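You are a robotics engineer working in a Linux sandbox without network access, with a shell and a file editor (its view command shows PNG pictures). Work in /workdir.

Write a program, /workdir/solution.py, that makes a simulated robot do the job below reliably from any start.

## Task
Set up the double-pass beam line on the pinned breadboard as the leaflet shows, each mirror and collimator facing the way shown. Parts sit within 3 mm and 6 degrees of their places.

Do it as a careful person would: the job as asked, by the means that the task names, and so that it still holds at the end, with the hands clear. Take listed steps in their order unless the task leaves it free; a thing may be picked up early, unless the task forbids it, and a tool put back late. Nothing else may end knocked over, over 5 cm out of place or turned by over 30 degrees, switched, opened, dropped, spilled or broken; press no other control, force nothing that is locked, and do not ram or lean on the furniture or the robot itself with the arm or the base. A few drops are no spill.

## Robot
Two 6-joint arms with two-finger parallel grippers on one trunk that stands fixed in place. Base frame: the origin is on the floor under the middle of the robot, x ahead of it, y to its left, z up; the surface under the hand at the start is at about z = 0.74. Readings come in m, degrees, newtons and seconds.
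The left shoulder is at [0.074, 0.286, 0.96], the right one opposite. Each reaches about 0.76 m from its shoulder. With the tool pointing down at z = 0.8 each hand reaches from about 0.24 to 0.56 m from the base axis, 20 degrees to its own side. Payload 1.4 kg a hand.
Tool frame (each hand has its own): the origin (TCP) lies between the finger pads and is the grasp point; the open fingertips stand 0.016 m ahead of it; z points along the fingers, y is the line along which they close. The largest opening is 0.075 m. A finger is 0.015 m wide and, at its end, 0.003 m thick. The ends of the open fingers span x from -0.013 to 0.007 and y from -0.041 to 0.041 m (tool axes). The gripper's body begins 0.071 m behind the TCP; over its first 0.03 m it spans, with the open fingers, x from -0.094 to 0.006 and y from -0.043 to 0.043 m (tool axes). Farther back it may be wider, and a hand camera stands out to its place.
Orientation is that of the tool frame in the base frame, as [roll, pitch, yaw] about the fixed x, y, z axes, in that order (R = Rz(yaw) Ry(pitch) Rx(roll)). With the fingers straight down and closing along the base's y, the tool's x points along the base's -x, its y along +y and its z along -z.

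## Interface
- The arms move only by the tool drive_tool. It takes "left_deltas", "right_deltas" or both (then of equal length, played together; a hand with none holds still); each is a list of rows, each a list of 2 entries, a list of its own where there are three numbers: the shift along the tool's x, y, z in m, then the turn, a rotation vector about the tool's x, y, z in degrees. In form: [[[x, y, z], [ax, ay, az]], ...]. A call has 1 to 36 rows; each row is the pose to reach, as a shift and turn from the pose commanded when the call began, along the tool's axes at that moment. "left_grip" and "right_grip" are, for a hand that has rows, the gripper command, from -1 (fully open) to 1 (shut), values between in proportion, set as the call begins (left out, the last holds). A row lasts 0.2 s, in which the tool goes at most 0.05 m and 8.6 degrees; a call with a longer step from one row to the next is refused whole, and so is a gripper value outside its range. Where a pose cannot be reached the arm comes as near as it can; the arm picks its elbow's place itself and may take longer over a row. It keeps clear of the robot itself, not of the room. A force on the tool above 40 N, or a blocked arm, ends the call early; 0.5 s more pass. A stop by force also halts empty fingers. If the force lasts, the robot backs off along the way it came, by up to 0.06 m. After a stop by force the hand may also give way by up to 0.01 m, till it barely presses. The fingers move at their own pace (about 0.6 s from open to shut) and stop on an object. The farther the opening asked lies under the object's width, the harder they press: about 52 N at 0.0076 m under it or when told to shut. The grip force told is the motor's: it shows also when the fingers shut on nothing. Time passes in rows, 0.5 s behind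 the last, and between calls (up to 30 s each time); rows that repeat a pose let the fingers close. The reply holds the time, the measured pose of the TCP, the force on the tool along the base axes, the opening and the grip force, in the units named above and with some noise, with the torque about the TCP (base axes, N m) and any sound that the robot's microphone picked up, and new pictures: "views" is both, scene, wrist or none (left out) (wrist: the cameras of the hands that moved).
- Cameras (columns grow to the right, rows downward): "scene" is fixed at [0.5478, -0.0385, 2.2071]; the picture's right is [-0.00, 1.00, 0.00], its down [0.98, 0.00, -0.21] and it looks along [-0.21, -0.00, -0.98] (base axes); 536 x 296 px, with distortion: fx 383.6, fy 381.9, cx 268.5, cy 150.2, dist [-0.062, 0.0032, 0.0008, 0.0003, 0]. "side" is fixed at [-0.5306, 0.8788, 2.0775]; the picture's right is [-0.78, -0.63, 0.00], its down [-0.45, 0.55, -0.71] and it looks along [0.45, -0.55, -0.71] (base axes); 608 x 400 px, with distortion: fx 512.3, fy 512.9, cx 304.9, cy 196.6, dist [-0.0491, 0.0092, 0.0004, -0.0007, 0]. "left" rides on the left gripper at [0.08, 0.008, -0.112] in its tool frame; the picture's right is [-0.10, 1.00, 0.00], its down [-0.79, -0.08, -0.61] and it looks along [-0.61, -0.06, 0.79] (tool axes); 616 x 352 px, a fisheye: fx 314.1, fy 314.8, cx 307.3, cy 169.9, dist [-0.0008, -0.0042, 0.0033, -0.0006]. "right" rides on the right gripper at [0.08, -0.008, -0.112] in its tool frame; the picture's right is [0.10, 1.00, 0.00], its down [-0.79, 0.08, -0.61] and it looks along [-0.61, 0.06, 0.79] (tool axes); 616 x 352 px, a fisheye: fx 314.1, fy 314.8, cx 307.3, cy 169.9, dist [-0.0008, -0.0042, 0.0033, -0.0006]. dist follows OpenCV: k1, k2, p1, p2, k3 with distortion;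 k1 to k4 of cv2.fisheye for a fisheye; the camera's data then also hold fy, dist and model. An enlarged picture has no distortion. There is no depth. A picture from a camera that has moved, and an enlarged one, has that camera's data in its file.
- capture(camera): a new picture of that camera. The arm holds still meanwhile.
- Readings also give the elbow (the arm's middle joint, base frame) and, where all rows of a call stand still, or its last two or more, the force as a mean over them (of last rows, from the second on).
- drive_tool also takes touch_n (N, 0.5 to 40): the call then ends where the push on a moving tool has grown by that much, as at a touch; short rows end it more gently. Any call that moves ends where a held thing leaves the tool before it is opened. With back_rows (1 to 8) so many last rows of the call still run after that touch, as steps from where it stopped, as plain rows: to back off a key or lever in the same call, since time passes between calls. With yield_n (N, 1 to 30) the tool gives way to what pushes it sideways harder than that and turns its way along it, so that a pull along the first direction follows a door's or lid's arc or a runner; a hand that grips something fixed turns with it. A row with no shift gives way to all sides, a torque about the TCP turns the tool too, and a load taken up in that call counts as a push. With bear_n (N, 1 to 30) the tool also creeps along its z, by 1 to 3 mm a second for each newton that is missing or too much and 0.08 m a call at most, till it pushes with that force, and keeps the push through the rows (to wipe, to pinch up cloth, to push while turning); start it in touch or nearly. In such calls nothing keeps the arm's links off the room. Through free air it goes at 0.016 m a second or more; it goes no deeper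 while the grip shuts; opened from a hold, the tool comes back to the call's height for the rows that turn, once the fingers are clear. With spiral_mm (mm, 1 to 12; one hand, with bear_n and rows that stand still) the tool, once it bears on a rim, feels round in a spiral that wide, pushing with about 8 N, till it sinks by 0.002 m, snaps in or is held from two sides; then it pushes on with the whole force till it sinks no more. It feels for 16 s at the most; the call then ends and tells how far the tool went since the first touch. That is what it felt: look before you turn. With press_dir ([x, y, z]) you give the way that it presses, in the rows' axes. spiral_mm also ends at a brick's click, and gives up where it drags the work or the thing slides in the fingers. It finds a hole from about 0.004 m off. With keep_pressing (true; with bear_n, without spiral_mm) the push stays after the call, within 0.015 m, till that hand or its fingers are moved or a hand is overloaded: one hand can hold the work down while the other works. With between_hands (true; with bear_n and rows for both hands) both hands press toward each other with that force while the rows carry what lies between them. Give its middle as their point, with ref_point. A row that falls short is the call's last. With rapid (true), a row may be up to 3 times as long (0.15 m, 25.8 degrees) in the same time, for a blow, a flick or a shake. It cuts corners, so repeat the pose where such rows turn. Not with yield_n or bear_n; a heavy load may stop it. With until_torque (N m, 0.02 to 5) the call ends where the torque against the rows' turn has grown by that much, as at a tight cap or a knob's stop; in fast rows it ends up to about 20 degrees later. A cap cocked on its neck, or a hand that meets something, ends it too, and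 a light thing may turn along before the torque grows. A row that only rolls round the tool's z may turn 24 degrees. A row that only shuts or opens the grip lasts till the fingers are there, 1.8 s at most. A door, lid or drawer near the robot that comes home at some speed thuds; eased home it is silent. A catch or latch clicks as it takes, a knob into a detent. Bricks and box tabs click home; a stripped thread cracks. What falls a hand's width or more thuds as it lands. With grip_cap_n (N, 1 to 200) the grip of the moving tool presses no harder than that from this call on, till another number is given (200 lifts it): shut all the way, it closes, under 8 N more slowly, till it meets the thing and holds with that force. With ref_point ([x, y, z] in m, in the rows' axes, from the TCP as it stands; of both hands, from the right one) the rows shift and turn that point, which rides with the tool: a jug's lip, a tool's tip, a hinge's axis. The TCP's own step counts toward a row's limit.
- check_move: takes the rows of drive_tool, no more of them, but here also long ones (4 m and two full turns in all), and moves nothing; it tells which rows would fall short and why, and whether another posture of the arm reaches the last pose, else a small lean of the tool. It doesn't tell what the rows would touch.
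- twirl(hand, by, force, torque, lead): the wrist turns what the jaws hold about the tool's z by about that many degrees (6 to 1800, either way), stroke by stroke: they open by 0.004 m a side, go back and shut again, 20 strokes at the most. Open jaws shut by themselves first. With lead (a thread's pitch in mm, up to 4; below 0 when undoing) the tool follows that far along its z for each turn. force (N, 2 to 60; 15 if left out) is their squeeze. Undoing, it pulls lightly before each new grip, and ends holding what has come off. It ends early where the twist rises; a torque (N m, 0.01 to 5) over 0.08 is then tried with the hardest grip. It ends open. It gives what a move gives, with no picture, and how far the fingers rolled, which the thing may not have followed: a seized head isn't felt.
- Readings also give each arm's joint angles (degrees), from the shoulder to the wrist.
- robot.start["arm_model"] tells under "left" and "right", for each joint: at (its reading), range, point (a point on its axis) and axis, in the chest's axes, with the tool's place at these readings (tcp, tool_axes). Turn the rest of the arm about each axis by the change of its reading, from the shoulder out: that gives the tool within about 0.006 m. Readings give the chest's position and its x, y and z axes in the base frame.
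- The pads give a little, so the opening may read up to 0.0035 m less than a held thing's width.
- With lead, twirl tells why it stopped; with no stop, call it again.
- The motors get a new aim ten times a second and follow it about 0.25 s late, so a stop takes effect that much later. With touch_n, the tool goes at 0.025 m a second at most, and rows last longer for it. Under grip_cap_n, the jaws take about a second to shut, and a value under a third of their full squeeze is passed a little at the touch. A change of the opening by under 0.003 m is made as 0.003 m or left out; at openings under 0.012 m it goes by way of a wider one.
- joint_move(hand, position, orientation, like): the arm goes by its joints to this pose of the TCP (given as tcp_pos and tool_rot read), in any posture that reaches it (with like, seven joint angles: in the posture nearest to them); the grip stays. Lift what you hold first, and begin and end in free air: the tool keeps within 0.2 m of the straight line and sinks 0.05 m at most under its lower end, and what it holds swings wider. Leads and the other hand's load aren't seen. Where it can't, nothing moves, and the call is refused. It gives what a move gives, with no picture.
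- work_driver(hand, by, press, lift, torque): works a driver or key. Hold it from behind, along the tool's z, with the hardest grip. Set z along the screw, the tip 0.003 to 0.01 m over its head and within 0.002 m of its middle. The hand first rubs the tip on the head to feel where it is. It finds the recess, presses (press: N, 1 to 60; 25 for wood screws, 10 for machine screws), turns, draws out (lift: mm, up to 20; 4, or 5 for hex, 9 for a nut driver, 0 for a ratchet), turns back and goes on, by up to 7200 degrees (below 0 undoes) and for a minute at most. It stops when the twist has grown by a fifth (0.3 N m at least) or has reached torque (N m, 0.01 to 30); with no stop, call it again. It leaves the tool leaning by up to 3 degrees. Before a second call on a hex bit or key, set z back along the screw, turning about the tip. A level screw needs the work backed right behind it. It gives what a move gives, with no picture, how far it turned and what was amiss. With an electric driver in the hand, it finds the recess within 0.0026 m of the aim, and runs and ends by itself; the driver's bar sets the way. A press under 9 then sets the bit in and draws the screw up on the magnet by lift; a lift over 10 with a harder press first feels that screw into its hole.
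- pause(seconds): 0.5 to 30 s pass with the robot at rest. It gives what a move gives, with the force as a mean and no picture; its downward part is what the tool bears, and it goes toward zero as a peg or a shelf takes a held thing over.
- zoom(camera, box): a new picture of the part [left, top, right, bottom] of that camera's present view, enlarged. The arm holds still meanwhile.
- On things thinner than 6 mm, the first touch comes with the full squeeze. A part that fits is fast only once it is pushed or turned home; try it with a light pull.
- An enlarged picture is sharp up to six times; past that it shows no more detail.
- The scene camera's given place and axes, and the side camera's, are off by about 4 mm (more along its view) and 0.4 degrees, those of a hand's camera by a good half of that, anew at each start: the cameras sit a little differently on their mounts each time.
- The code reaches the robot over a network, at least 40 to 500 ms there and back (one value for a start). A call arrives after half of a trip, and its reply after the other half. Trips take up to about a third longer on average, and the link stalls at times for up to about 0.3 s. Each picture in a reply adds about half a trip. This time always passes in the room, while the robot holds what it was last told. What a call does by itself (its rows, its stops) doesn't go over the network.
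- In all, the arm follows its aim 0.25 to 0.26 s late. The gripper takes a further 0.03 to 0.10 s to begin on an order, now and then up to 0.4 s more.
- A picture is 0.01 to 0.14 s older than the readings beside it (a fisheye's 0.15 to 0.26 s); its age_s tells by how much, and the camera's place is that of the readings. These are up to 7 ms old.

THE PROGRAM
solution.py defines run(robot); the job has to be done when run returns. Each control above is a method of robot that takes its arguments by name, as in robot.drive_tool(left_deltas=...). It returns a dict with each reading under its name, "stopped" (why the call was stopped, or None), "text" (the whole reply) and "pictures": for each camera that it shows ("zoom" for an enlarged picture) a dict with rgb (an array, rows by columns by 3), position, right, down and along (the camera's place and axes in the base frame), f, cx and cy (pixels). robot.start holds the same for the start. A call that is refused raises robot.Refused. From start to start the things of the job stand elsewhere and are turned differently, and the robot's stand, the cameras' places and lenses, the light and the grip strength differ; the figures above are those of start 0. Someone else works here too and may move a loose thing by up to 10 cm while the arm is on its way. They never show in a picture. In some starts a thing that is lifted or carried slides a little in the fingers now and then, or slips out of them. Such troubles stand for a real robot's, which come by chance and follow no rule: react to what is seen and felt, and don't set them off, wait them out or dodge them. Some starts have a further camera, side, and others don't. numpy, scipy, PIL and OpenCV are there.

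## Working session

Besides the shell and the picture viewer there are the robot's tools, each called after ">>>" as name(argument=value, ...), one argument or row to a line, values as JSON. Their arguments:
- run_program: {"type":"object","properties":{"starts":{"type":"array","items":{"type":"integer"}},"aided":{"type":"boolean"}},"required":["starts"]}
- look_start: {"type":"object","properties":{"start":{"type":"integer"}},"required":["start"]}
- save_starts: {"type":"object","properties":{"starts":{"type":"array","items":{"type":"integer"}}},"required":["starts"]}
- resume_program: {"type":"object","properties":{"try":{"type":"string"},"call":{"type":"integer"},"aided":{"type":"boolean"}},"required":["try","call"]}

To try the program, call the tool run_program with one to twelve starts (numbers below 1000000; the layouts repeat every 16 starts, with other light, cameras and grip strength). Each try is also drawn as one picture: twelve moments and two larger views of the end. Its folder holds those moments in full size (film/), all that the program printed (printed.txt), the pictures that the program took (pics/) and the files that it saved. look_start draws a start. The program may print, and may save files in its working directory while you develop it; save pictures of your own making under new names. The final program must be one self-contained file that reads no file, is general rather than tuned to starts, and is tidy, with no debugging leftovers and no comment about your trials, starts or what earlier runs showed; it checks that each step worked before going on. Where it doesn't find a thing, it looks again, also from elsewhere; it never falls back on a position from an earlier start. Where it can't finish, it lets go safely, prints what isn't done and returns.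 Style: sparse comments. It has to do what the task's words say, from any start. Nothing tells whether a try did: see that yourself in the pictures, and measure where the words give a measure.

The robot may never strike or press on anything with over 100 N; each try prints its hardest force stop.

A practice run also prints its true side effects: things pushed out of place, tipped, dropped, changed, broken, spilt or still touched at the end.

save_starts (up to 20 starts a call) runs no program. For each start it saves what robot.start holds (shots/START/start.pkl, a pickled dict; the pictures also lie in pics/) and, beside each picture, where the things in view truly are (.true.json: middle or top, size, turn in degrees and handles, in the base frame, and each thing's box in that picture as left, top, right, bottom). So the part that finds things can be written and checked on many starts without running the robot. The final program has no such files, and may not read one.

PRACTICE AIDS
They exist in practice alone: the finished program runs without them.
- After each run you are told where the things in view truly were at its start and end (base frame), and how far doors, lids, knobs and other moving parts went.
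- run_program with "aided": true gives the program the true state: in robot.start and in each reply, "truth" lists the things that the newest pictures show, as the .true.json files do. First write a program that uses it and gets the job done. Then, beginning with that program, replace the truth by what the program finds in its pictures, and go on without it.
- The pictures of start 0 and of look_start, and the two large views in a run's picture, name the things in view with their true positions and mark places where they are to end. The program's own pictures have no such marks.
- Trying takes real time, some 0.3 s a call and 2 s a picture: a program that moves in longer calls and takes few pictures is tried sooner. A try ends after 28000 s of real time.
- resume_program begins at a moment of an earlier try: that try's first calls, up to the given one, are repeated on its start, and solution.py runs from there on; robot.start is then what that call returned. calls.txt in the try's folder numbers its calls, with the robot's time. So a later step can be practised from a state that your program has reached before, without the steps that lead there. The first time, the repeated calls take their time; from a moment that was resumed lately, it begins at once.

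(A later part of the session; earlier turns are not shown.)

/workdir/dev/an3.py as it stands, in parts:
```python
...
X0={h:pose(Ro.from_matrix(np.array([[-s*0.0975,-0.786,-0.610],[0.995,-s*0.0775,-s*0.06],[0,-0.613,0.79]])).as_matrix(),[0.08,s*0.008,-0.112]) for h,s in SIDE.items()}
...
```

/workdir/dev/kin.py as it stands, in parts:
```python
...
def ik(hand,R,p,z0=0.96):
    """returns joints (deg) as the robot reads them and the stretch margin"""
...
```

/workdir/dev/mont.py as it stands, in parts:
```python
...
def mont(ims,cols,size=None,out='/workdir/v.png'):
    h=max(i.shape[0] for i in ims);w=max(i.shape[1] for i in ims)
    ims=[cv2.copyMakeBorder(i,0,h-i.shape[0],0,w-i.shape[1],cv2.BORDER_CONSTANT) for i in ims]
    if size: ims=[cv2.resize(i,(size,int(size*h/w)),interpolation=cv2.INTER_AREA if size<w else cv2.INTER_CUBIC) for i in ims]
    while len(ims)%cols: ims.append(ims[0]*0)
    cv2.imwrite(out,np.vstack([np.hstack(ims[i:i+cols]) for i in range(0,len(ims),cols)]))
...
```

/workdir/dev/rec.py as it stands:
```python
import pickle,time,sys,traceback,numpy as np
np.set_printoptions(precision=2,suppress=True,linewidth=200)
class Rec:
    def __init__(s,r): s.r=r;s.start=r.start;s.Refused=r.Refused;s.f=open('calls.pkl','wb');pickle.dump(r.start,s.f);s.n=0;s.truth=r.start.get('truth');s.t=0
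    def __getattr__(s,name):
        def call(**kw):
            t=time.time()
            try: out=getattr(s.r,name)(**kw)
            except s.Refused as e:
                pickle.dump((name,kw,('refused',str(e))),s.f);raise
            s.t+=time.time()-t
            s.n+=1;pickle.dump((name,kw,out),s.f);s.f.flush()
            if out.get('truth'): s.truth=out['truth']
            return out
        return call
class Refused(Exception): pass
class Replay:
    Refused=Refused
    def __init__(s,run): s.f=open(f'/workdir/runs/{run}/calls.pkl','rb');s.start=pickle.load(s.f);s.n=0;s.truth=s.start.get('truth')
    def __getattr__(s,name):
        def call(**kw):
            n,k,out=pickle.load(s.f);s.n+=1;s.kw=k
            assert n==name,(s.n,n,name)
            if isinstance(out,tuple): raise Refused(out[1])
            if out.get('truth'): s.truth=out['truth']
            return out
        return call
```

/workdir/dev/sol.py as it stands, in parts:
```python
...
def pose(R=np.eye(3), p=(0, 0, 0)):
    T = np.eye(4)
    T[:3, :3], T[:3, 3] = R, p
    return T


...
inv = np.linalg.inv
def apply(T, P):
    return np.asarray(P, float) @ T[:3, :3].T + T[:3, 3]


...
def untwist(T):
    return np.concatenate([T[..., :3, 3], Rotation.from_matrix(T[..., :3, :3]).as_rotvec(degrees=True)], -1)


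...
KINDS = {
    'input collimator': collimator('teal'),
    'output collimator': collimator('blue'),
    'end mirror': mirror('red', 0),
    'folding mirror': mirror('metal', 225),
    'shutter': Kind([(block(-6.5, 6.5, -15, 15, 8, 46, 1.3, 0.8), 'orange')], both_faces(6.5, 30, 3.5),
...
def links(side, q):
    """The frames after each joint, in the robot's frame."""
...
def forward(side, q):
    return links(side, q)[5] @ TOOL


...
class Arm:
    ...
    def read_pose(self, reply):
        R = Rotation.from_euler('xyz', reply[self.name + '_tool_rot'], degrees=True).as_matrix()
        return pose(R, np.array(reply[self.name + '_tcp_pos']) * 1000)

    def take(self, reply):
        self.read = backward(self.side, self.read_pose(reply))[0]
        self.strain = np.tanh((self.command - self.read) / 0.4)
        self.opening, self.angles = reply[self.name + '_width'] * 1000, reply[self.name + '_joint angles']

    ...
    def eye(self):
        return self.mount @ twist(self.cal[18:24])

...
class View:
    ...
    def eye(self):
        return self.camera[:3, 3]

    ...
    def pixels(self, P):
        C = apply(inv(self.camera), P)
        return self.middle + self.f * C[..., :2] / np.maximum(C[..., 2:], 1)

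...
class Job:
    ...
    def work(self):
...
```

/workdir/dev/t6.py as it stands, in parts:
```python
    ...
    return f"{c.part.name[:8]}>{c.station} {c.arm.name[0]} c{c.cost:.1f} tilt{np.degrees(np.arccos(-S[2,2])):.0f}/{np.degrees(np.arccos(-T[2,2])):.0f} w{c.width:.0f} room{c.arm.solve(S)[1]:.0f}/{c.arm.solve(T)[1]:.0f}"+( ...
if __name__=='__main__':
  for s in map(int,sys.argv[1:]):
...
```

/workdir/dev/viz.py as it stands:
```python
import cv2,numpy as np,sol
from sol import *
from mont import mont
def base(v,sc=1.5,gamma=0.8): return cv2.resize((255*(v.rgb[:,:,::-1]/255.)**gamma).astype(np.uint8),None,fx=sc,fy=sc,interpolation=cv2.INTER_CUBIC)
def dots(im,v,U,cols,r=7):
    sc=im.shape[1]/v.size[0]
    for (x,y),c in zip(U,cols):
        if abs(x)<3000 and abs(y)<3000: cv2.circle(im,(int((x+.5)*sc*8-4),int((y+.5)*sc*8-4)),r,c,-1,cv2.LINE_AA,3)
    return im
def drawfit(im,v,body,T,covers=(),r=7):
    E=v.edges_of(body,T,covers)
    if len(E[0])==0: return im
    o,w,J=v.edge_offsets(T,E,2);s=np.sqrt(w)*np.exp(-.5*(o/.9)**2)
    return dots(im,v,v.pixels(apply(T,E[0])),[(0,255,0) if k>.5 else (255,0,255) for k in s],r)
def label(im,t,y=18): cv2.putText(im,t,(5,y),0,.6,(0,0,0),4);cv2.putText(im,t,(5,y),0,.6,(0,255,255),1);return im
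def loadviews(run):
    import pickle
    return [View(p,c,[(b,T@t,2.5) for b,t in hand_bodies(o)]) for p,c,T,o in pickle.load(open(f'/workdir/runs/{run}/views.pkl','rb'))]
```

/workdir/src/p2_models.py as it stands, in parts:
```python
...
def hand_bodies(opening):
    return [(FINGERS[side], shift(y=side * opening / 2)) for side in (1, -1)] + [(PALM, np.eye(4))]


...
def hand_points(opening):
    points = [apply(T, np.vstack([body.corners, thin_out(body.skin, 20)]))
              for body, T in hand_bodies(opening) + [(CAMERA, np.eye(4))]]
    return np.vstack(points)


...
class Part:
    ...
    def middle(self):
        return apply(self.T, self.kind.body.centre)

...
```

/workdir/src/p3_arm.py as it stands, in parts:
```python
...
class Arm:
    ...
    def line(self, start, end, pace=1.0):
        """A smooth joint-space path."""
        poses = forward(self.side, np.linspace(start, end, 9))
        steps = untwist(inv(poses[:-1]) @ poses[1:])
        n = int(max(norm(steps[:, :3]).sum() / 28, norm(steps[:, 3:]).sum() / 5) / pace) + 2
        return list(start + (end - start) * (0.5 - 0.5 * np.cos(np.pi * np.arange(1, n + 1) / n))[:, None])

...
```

```bash
cd /workdir/dev; cat > an7.py <<'E'
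from rec import *
from sol import *
import re,collections
def precise(side,rep):
    n='left' if side>0 else 'right';T=pose(Rotation.from_euler('xyz',rep[n+'_tool_rot'],degrees=True).as_matrix(),np.array(rep[n+'_tcp_pos'])*1000)
    ang=np.delete(rep[n+'_joint angles'],2);el=np.array(rep[n+'_elbow'])*1000;q=ang.astype(float)
    def res(q): 
        d=untwist(inv(T)@forward(side,q));return np.r_[d[:3]/.1,d[3:]/.05,(links(side,q)[2][:3,3]-el)/.1,(q-ang)/.04]
    r=res(q);J=np.array([res(q+.01*e)-r for e in np.eye(6)]).T/.01;q=q-np.linalg.lstsq(J,r,rcond=None)[0];return q,res(q)
if __name__=='__main__':
  out,chk=pickle.load(open('../runs/016_start12/exp.pkl','rb'))
  for o in out: o['r'],o['res']=precise(o['side'],o['rep'])
  print('res rms',np.std([o['res'] for o in out],0),'\nmean',np.mean([o['res'] for o in out],0))
  for p in(-100,60,-40):
    for v in range(5):
        T,L,P=([o for o in out if o['pose']==p and o['v']==v and o['kind']==k] for k in('top','low','park'))
        E=lambda O:np.array([o['r']-o['q'] for o in O]);t,l,k=E(T),E(L),E(P)
        print(p,v,'top sd',t.std(0)[[0,2,4,5]],'mean',t.mean(0)[[0,2,4,5]],'drift sd',(l-t).std(0)[[0,2,4,5]],(l-t).mean(0)[2].round(2),'low sd',l.std(0)[[1,3]],l.mean(0)[[1,3]],'park',(k-l).mean(0)[[1,3]])
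  print(chk[0][2]);print(collections.Counter(re.sub(r'[\d.]+','',c[2]['text'])[:150] for c in chk).most_common(5))
E
python3 an7.py | sed 's/  */ /g' | cut -c1-420
```

```text
res rms [0.59 0.75 1.01 0.6 0.71 0.6 2.57 2.42 2.73 0.81 0.98 0.98 0.72 0.77 0.44] 
mean [-0.07 0.03 -0.06 -0. 0.07 -0.02 0.14 -0.04 -0.07 0.04 -0.02 0.15 0.01 0.06 -0.04]
-100 0 top sd [0.14 0.19 0.2 0.1 ] mean [0.34 0.2 0.22 0.19] drift sd [0.05 0.04 0.05 0.04] 0.39 low sd [0.11 0.1 ] [-0.18 -0.74] park [-0.02 0.06]
-100 1 top sd [0.1 0.27 0.17 0.19] mean [0.42 0.31 0.28 0.26] drift sd [0.04 0.07 0.04 0.04] 0.38 low sd [0.19 0.16] [-0.14 -0.67] park [-0.03 0.04]
-100 2 top sd [0.14 0.22 0.14 0.09] mean [0.56 0.29 0.24 0.24] drift sd [0.04 0.06 0.04 0.03] 0.33 low sd [0.33 0.18] [-0.03 -0.61] park [-0.03 0.05]
-100 3 top sd [0.1 0.17 0.16 0.11] mean [0.36 0.25 0.22 0.12] drift sd [0.07 0.06 0.07 0.03] 0.38 low sd [0.12 0.15] [ 0.05 -0.67] park [-0.01 0.05]
-100 4 top sd [0.08 0.34 0.13 0.13] mean [0.46 0.12 0.26 0.29] drift sd [0.05 0.03 0.04 0.04] 0.35 low sd [0.12 0.34] [ 0.02 -0.38] park [-0.03 0.04]
60 0 top sd [0.08 0.23 0.14 0.08] mean [0.17 0.29 0.28 0.13] drift sd [0.02 0.06 0.04 0.02] 0.37 low sd [0.18 0.13] [-0.32 -0.46] park [-0.05 0.03]
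60 1 top sd [0.05 0.29 0.12 0.12] mean [0.21 0.69 0.37 0.07] drift sd [0.02 0.05 0.04 0.03] 0.37 low sd [0.17 0.17] [-0.29 -0.5 ] park [-0.03 0.04]
60 2 top sd [0.09 0.4 0.17 0.16] mean [0.41 0.77 0.44 0.15] drift sd [0.07 0.09 0.07 0.04] 0.41 low sd [0.18 0.28] [-0.35 -0.65] park [-0.04 0.04]
60 3 top sd [0.09 0.27 0.18 0.13] mean [0.19 0.75 0.43 0.12] drift sd [0.01 0.07 0.04 0.02] 0.42 low sd [0.13 0.16] [-0.49 -0.8 ] park [-0.02 0.05]
60 4 top sd [0.07 0.32 0.12 0.13] mean [0.2 0.74 0.44 0.14] drift sd [0.03 0.02 0.03 0.02] 0.36 low sd [0.25 0.28] [-0.3 -0.57] park [-0.03 0.03]
-40 0 top sd [0.09 0.32 0.14 0.12] mean [0.42 0.16 0.39 0.25] drift sd [0.06 0.07 0.06 0.04] 0.46 low sd [0.22 0.25] [ 0.04 -0.38] park [-0.01 0.07]
-40 1 top sd [0.07 0.36 0.06 0.07] mean [0.44 0.17 0.23 0.09] drift sd [0.04 0.06 0.03 0.01] 0.42 low sd [0.15 0.08] [ 0.19 -0.33] park [-0.03 0.05]
-40 2 top sd [0.14 0.23 0.2 0.17] mean [ 0.62 -0.01 0.27 0.19] drift sd [0.08 0.06 0.06 0.05] 0.42 low sd [0.16 0.2 ] [-0.01 -0.23] park [-0.02 0.05]
-40 3 top sd [0.09 0.2 0.2 0.14] mean [ 0.37 -0.17 0.2 0.18] drift sd [0.04 0.14 0.06 0.03] 0.5 low sd [0.16 0.12] [-0.04 -0.29] park [-0.01 0.04]
-40 4 top sd [0.06 0.33 0.04 0.07] mean [ 0.35 -0.28 0.14 0.08] drift sd [0.04 0.08 0.06 0.03] 0.43 low sd [0.21 0.15] [-0. -0.15] park [-0.02 0.06]
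{'stopped': None, 'text': 'every row is in reach', 'every row is in reach': ''}
[('every row is in reach', 262), ("right hand would fall short: row (row : the arm would meet the robot's body; short by m and degrees; no clear posture reaches the last pose from he", 19), ("left hand would fall short: row (row : the arm would meet the robot's body; short by m and degrees; no clear posture reaches the last pose from her", 18), ("right hand would fall short: row (row : the arm would meet the robot's 
```

```bash
cd /workdir/dev; cat > an8.py <<'E'
from an7 import *
out,chk=pickle.load(open('../runs/016_start12/exp.pkl','rb'))
for o in out: o['r'],o['res']=precise(o['side'],o['rep'])
ims=[]
for p in(-100,60,-40):
    im=np.full((420,1800,3),255,np.uint8)
    for j in range(6):
        O=[o for o in out if o['pose']==p and o['kind']==('low' if j in(1,3) else 'top')]
        x=np.array([o['cmd'][j] for o in O]);y=np.array([o['r'][j] for o in O]);e=y-x
        for k,o in enumerate(O):
            c=[(0,0,0),(0,0,255),(0,160,0),(255,0,0),(200,0,200)][o['v']]
            cv2.circle(im,(int(150+300*j+(x[k]-x.mean())*300),int(110-(y[k]-y.mean())*130)),3,c,-1)
            cv2.circle(im,(int(10+300*j+8*k),int(310-(e[k]-e.mean())*130)),3,c,-1)
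        cv2.line(im,(300*j,0),(300*j,420),(200,200,200))
    cv2.line(im,(0,0),(1800,0),(0,0,0));ims.append(im)
cv2.imwrite('../v.png',np.vstack(ims))
for ok in(0,1):
    R=[]
    for side,q,r in chk:
        if ('every row' in r['text'])==ok:
            T=forward(side,q);c=apply(T,(86,0,-128));H=apply(T,hand_points(75));H=H[H[:,0].argmin()];R.append((*c,*H,q[2]))
    R=np.array(R);R=R[np.argsort(R[:,3])];print(R[:14].round() if ok else R[-14:].round())
E
python3 an8.py | sed 's/  */ /g' | cut -c1-420
```

```text
[[ 145. 109. 867. 116. 109. 862. 133.]
 [ 135. -236. 873. 118. -256. 862. 166.]
 [ 148. 195. 877. 123. 206. 867. 160.]
 [ 176. 130. 885. 123. 38. 839. 124.]
 [ 158. -265. 876. 129. -262. 872. 162.]
 [ 212. 268. 925. 131. 117. 824. 145.]
 [ 219. -16. 905. 132. 157. 842. 87.]
 [ 166. 366. 902. 133. 276. 824. 160.]
 [ 159. 275. 856. 134. 260. 851. 156.]
 [ 208. -145. 912. 138. -302. 814. 166.]
 [ 166. -45. 867. 140. -59. 863. 92.]
 [ 175. 196. 859. 149. 185. 850. 55.]
 [ 168. -14. 855. 153. 9. 844. 124.]
 [ 184. -94. 857. 156. -92. 847. 143.]]
[[ 48. 39. 926. 27. 19. 917. 111.]
 [ 63. -134. 924. 36. -140. 916. 152.]
 [ 69. -32. 911. 42. -26. 900. 127.]
 [ 77. 157. 982. 53. 140. 980. 70.]
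 [ 85. 177. 927. 61. 160. 925. 68.]
 [ 91. 31. 958. 61. 34. 955. 86.]
 [ 81. -16. 916. 62. -36. 905. 124.]
 [ 83. -53. 886. 62. -71. 875. 108.]
 [ 92. 449. 962. 64. 439. 961. 150.]
 [ 86. -44. 933. 65. -62. 924. 129.]
 [ 88. -410. 890. 65. -393. 887. 161.]
 [ 90. -140. 889. 66. -157. 890. 153.]
 [ 92. 201. 984. 67. 186. 983. 140.]
 [ 91. -40. 956. 67. -57. 955. 94.]]
```

View /workdir/v.png

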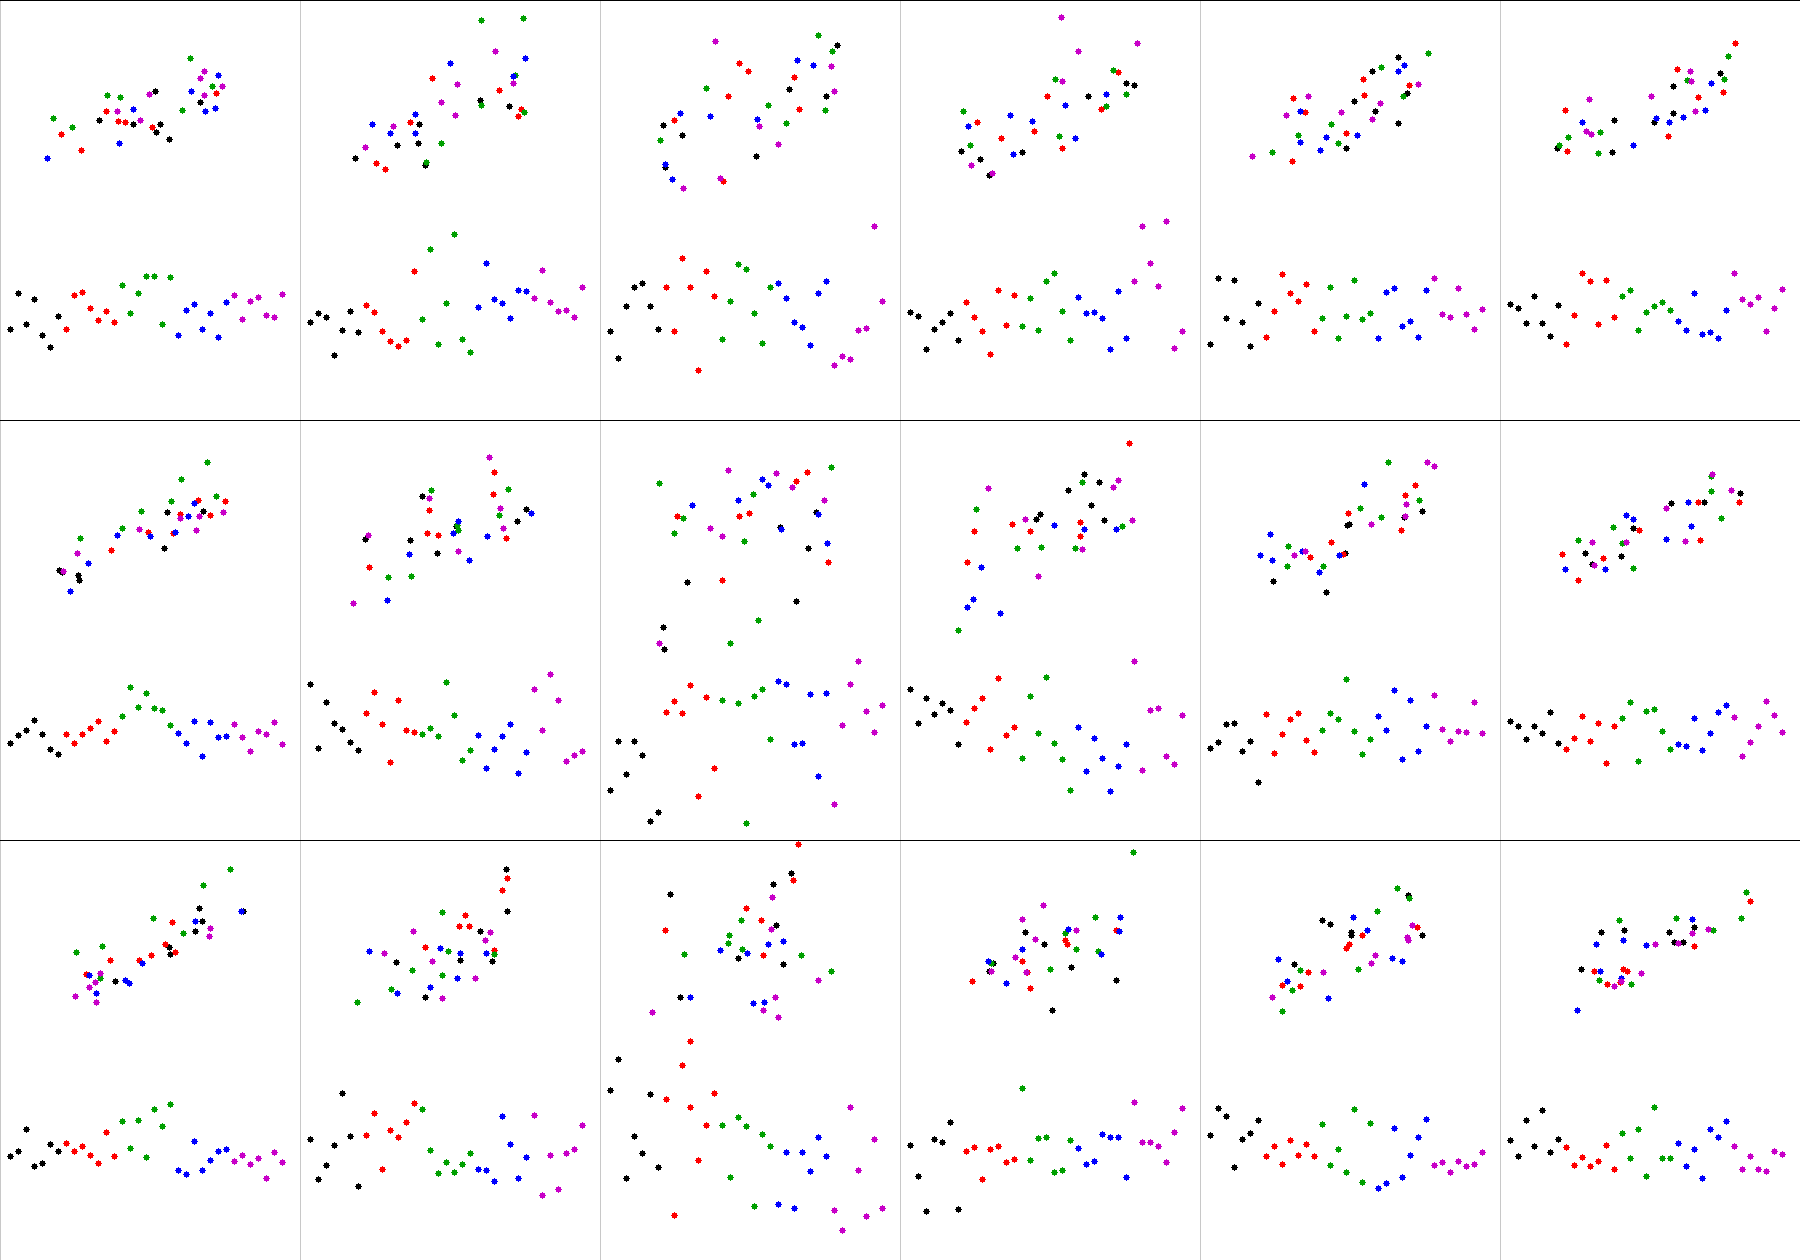

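```bash
cd /workdir/dev; cat > an9.py <<'E'
from an3 import *
h='right'
run='007_start0'
b,O=pickle.load(open(f'cal_{run}.pkl','rb'));L=pickle.load(open(f'../runs/{run}/log.pkl','rb'))
q=lambda T:ik(h,T[:3,:3],T[:3,3])[0]
Z=[(q(pose(p=b)@inv(o['T'])@inv(X0[h])),q(o['cam']@inv(X0[h])),ik(h,*e['cmd'][h])[0],np.delete(e['read']['right_joint angles'],2)) for o,e in zip(O,L) if e['tag']=='step']
T,R,C,A=np.array(Z).transpose(1,0,2);T=T-(T-R).mean(0)
np.set_printoptions(precision=2,linewidth=250)
for n,X in(('cmd',C),('true',T),('pic',R),('ang',A)): print(n,' '.join(f'{v:.2f}' for v in (X[6:,2]-C[0,2])))
E
python3 an9.py | tail -4; python3 - <<'E'
from an7 import *
out,chk=pickle.load(open('../runs/016_start12/exp.pkl','rb'))
for o in out: o['r'],o['res']=precise(o['side'],o['rep'])
for p in(-100,60,-40):
    t,l,k=(np.array([o['r'] for o in out if o['pose']==p and o['kind']==k]) for k in('top','low','park'))
    print(p,'low-top',(l-t).mean(0),'park-low',(k-l).mean(0),(k-l).std(0),'cmd-read low',(np.array([o['cmd'] for o in out if o['pose']==p and o['kind']=='low'])-l).mean(0))
E
```

```text
cmd 0.90 1.05 1.20 1.35 1.50 1.65 1.80 1.95 2.10 1.95 1.80 1.65 1.50 1.35 1.20 1.05 0.90 0.75 0.60 0.45 0.30 0.15 0.00 -0.15 -0.30 -0.45 -0.60 -0.75 -0.90 -1.05 -1.20 -1.35 -1.50 -1.65 -1.80 -1.95 -2.10 -1.80 -1.50 -1.20 -0.90 -0.60 -0.30 0.00 0.00 0.00 0.00
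true 0.02 0.42 0.42 0.44 0.56 0.57 0.64 0.97 1.12 1.14 1.15 1.14 1.14 1.14 1.14 1.14 1.13 1.10 1.09 1.05 0.98 0.70 0.56 0.54 0.56 0.56 0.50 0.46 0.27 0.26 -0.16 -0.17 -0.31 -0.48 -0.63 -0.83 -0.98 -0.98 -1.00 -1.00 -0.97 -0.99 -0.85 -0.57 -0.56 -0.54 -0.51
pic 0.11 0.42 0.59 0.44 0.66 0.71 0.77 1.37 1.41 1.40 1.40 1.39 1.41 1.37 1.37 1.29 1.29 1.35 1.23 1.20 1.16 0.59 0.64 0.57 0.50 0.45 0.45 0.23 0.24 0.09 -0.30 -0.31 -0.73 -0.71 -0.98 -1.23 -1.28 -1.26 -1.26 -1.20 -1.18 -1.17 -0.72 -0.74 -0.65 -0.62 -0.61
ang 0.18 0.58 0.68 0.68 0.78 0.88 0.88 1.48 1.48 1.48 1.48 1.48 1.48 1.48 1.48 1.48 1.38 1.38 1.38 1.28 1.18 0.78 0.68 0.68 0.68 0.58 0.58 0.38 0.28 0.28 -0.22 -0.22 -0.62 -0.62 -0.92 -1.02 -1.12 -1.12 -1.12 -1.02 -1.02 -1.02 -0.62 -0.52 -0.52 -0.52 -0.52
-100 low-top [-0.07  6.14  0.37 -3.33 -0.06 -0.03] park-low [ 0.   -0.03 -0.02  0.05  0.01  0.  ] [0.03 0.03 0.04 0.03 0.02 0.02] cmd-read low [ 0.06  1.45  0.06 -0.84  0.63  0.41]
60 low-top [ 0.03  4.88  0.39 -2.83 -0.04  0.01] park-low [ 0.   -0.04 -0.01  0.04 -0.   -0.  ] [0.02 0.04 0.05 0.04 0.03 0.01] cmd-read low [ 0.16  1.75 -0.37 -0.85  0.46  0.47]
-40 low-top [-0.06  5.69  0.45 -3.19 -0.07 -0.01] park-low [ 0.   -0.02 -0.04  0.05  0.01 -0.  ] [0.03 0.03 0.06 0.03 0.03 0.02] cmd-read low [ 0.04  1.37  0.24 -1.18  0.63  0.45]
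```

```bash
cd /workdir/dev; python3 - <<'E'
from an7 import *
C=pickle.load(open('c15.pkl','rb'));last={};R=[]
for i,(n,k,o) in enumerate(C):
    if not isinstance(o,dict) or 'left_tcp_pos' not in o: continue
    for side,nm in((1,'left'),(-1,'right')):
        if nm+'_deltas' in k:
            q=precise(side,o)[0]
            if side in last:
                d=q-last[side]
                if abs(d[[0,4,5]]).max()<.25 and abs(d[2])<1.2 and (abs(d[1])>1 or abs(d[3])>1): R.append((i,side,*d[1:4],*q[1:4]))
            last[side]=q
R=np.array(R);np.set_printoptions(precision=2,linewidth=250)
for r in R[::3][:34]: print(r)
E
```

```text
[110.     1.   -11.45  -0.26   6.61  20.12 109.23  36.49]
[122.     1.    -8.66  -0.37   4.89  36.3   79.75  40.28]
[131.     1.    -7.58  -0.51   4.78  41.94  70.2   47.99]
[148.    -1.   -20.89  -0.59  12.95  -4.09 138.09  32.56]
[155.    -1.   -23.64  -0.83  13.65  -7.91 137.37  33.63]
[166.    -1.    -7.2   -0.57   5.    48.5   61.89  53.72]
[172.    -1.    -7.07  -0.36   4.52  50.8   61.18  52.91]
[185.     1.   -18.01  -0.65  10.68   8.42 121.13  32.27]
[196.     1.    -7.25  -0.35   4.41  46.74  64.52  47.28]
[203.     1.    -0.13  -0.02   3.05  46.36  68.62  46.45]
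[220.    -1.    -8.29  -0.43   5.32  37.34  78.39  49.24]
[226.    -1.    -6.23  -0.35   4.04  41.42  77.44  48.29]
[236.    -1.   -17.95  -0.61  10.68  -7.81 141.41  34.3 ]
[243.    -1.     8.41  -0.73  -4.27  55.64  59.8   52.64]
[251.    -1.     2.01  -0.08  -0.43  53.58  66.41  45.96]
[262.    -1.     8.28  -0.11  -4.13  56.25  65.85  46.2 ]
[268.    -1.   -10.73  -0.42   6.64  45.24  65.57  52.41]
[274.    -1.     8.43   0.13  -5.38  43.43  83.4   47.3 ]
[279.    -1.    -8.72  -0.33   5.09  34.75  83.04  52.68]
[285.    -1.    -8.63  -0.42   5.45  34.67  83.08  52.97]
[289.    -1.     8.79   0.28  -5.33  43.55  83.37  47.52]
[297.    -1.    -8.67  -0.36   5.61  34.75  83.25  53.05]
[310.    -1.   -17.59  -0.61  10.58  -5.08 139.36  34.77]
[323.    -1.    -8.41  -0.39   5.38  35.14  83.04  55.68]
[332.    -1.    -8.71  -0.38   5.34  35.07  82.77  56.4 ]
[340.    -1.    -9.56  -0.51   6.13  35.12  82.48  57.21]
[347.    -1.    -2.96  -0.13   1.93  32.12  82.51  58.42]
[364.     1.   -16.18  -0.6    9.29  11.59 117.42  21.01]
[375.     1.    -6.84  -0.59   3.89  53.59  50.72  53.33]
[384.     1.    -7.69  -0.1    4.37  54.57  48.97  54.94]
[393.     1.    -6.8   -0.42   4.98  51.28  55.42  50.58]
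[407.    -1.   -11.49  -0.3    7.4   15.01 117.82  26.  ]
[419.    -1.    -7.37  -0.38   5.18  49.27  59.17  52.92]
[428.    -1.    -7.49  -0.22   4.64  53.83  50.51  58.68]
```

```bash
cd /workdir/dev; export OMP_NUM_THREADS=1 OPENBLAS_NUM_THREADS=1; cat > dump.py <<'E'
"""replays a run and stores every close sighting: (call, what, name, picture, camera, tool, opening, T, others)"""
from drive import *
def dump(run):
    r=Replay(run);D=[];j=Job(r)
    def keep(what,view,part,T):
        a=j.active;D.append(dict(n=r.n,what=what,name=part.name,pic=dict(rgb=view.rgb,f=view.f,cx=view.middle[0],cy=view.middle[1]),view=view,tool0=view.camera@inv(a.eye),cam0=view.camera.copy(),opening=a.opening,T=T,others=[(p.name,p.T,p.station) for p in j.bench.parts if p is not part]))
    f=Job.sight
    def sight(j,view,part,slack):
        o=f(j,view,part,slack);keep('seated' if slack<3 else 'loose',view,part,o.T);return o
    Job.sight=sight
    g=Job.sight_load
    def sl(j,arm,view): g(j,arm,view);keep('held',view,arm.load.part,arm.load.part.T)
    Job.sight_load=sl
    try: j.work()
    except Exception as e: print(r.n,repr(e)[:200])
    for d in D:
        v=d.pop('view');M=v.camera@inv(d.pop('cam0'));d.update(camera=v.camera,tool=M@d.pop('tool0'),T=M@d['T'],board=not np.allclose(M,np.eye(4)) or d['what']=='seated')
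    pickle.dump(D,open(f'/workdir/runs/{run}/views.pkl','wb'));print(len(D))
def views(run):
    D=pickle.load(open(f'/workdir/runs/{run}/views.pkl','rb'))
    for d in D: d['view']=View(d['pic'],d['camera'],[(b,d['tool']@t,2) for b,t in hand_bodies(d['opening'])]);d['covers']=[(KINDS[n].body,T,1.5) for n,T,_ in d['others']]
    return D
def crop(d,T=None,sc=3,w=200,draw=True):
    v=d['view'];T=d['T'] if T is None else T;b=KINDS[d['name']].body;im=base(v,sc,0.75)
    if draw: drawfit(im,v,b,T,d['covers'],9)
    c=(v.pixels(apply(T,b.corners)).min(0)+v.pixels(apply(T,b.corners)).max(0))/2*sc;h=int(w*sc/2)
    return cv2.getRectSubPix(im,(2*h,2*h),tuple(c.round()+.5))
if __name__=='__main__': dump(sys.argv[1])
E
time python3 dump.py 015_start12 | tail -2; python3 - <<'E'
from dump import *
D=views('015_start12')
S=[d for d in D if d['n'] in(122,134,160,190,217,263)or d['n']==272][:6]
mont([label(crop(d,sc=2.4,w=270),f"{d['n']} {d['name']}") for d in S],3)
E
```

```text
517 Refused('row 12 steps farther than a row can; nothing moved')
135
real	2m11.957s
user	2m8.811s
sys	0m1.119s
```

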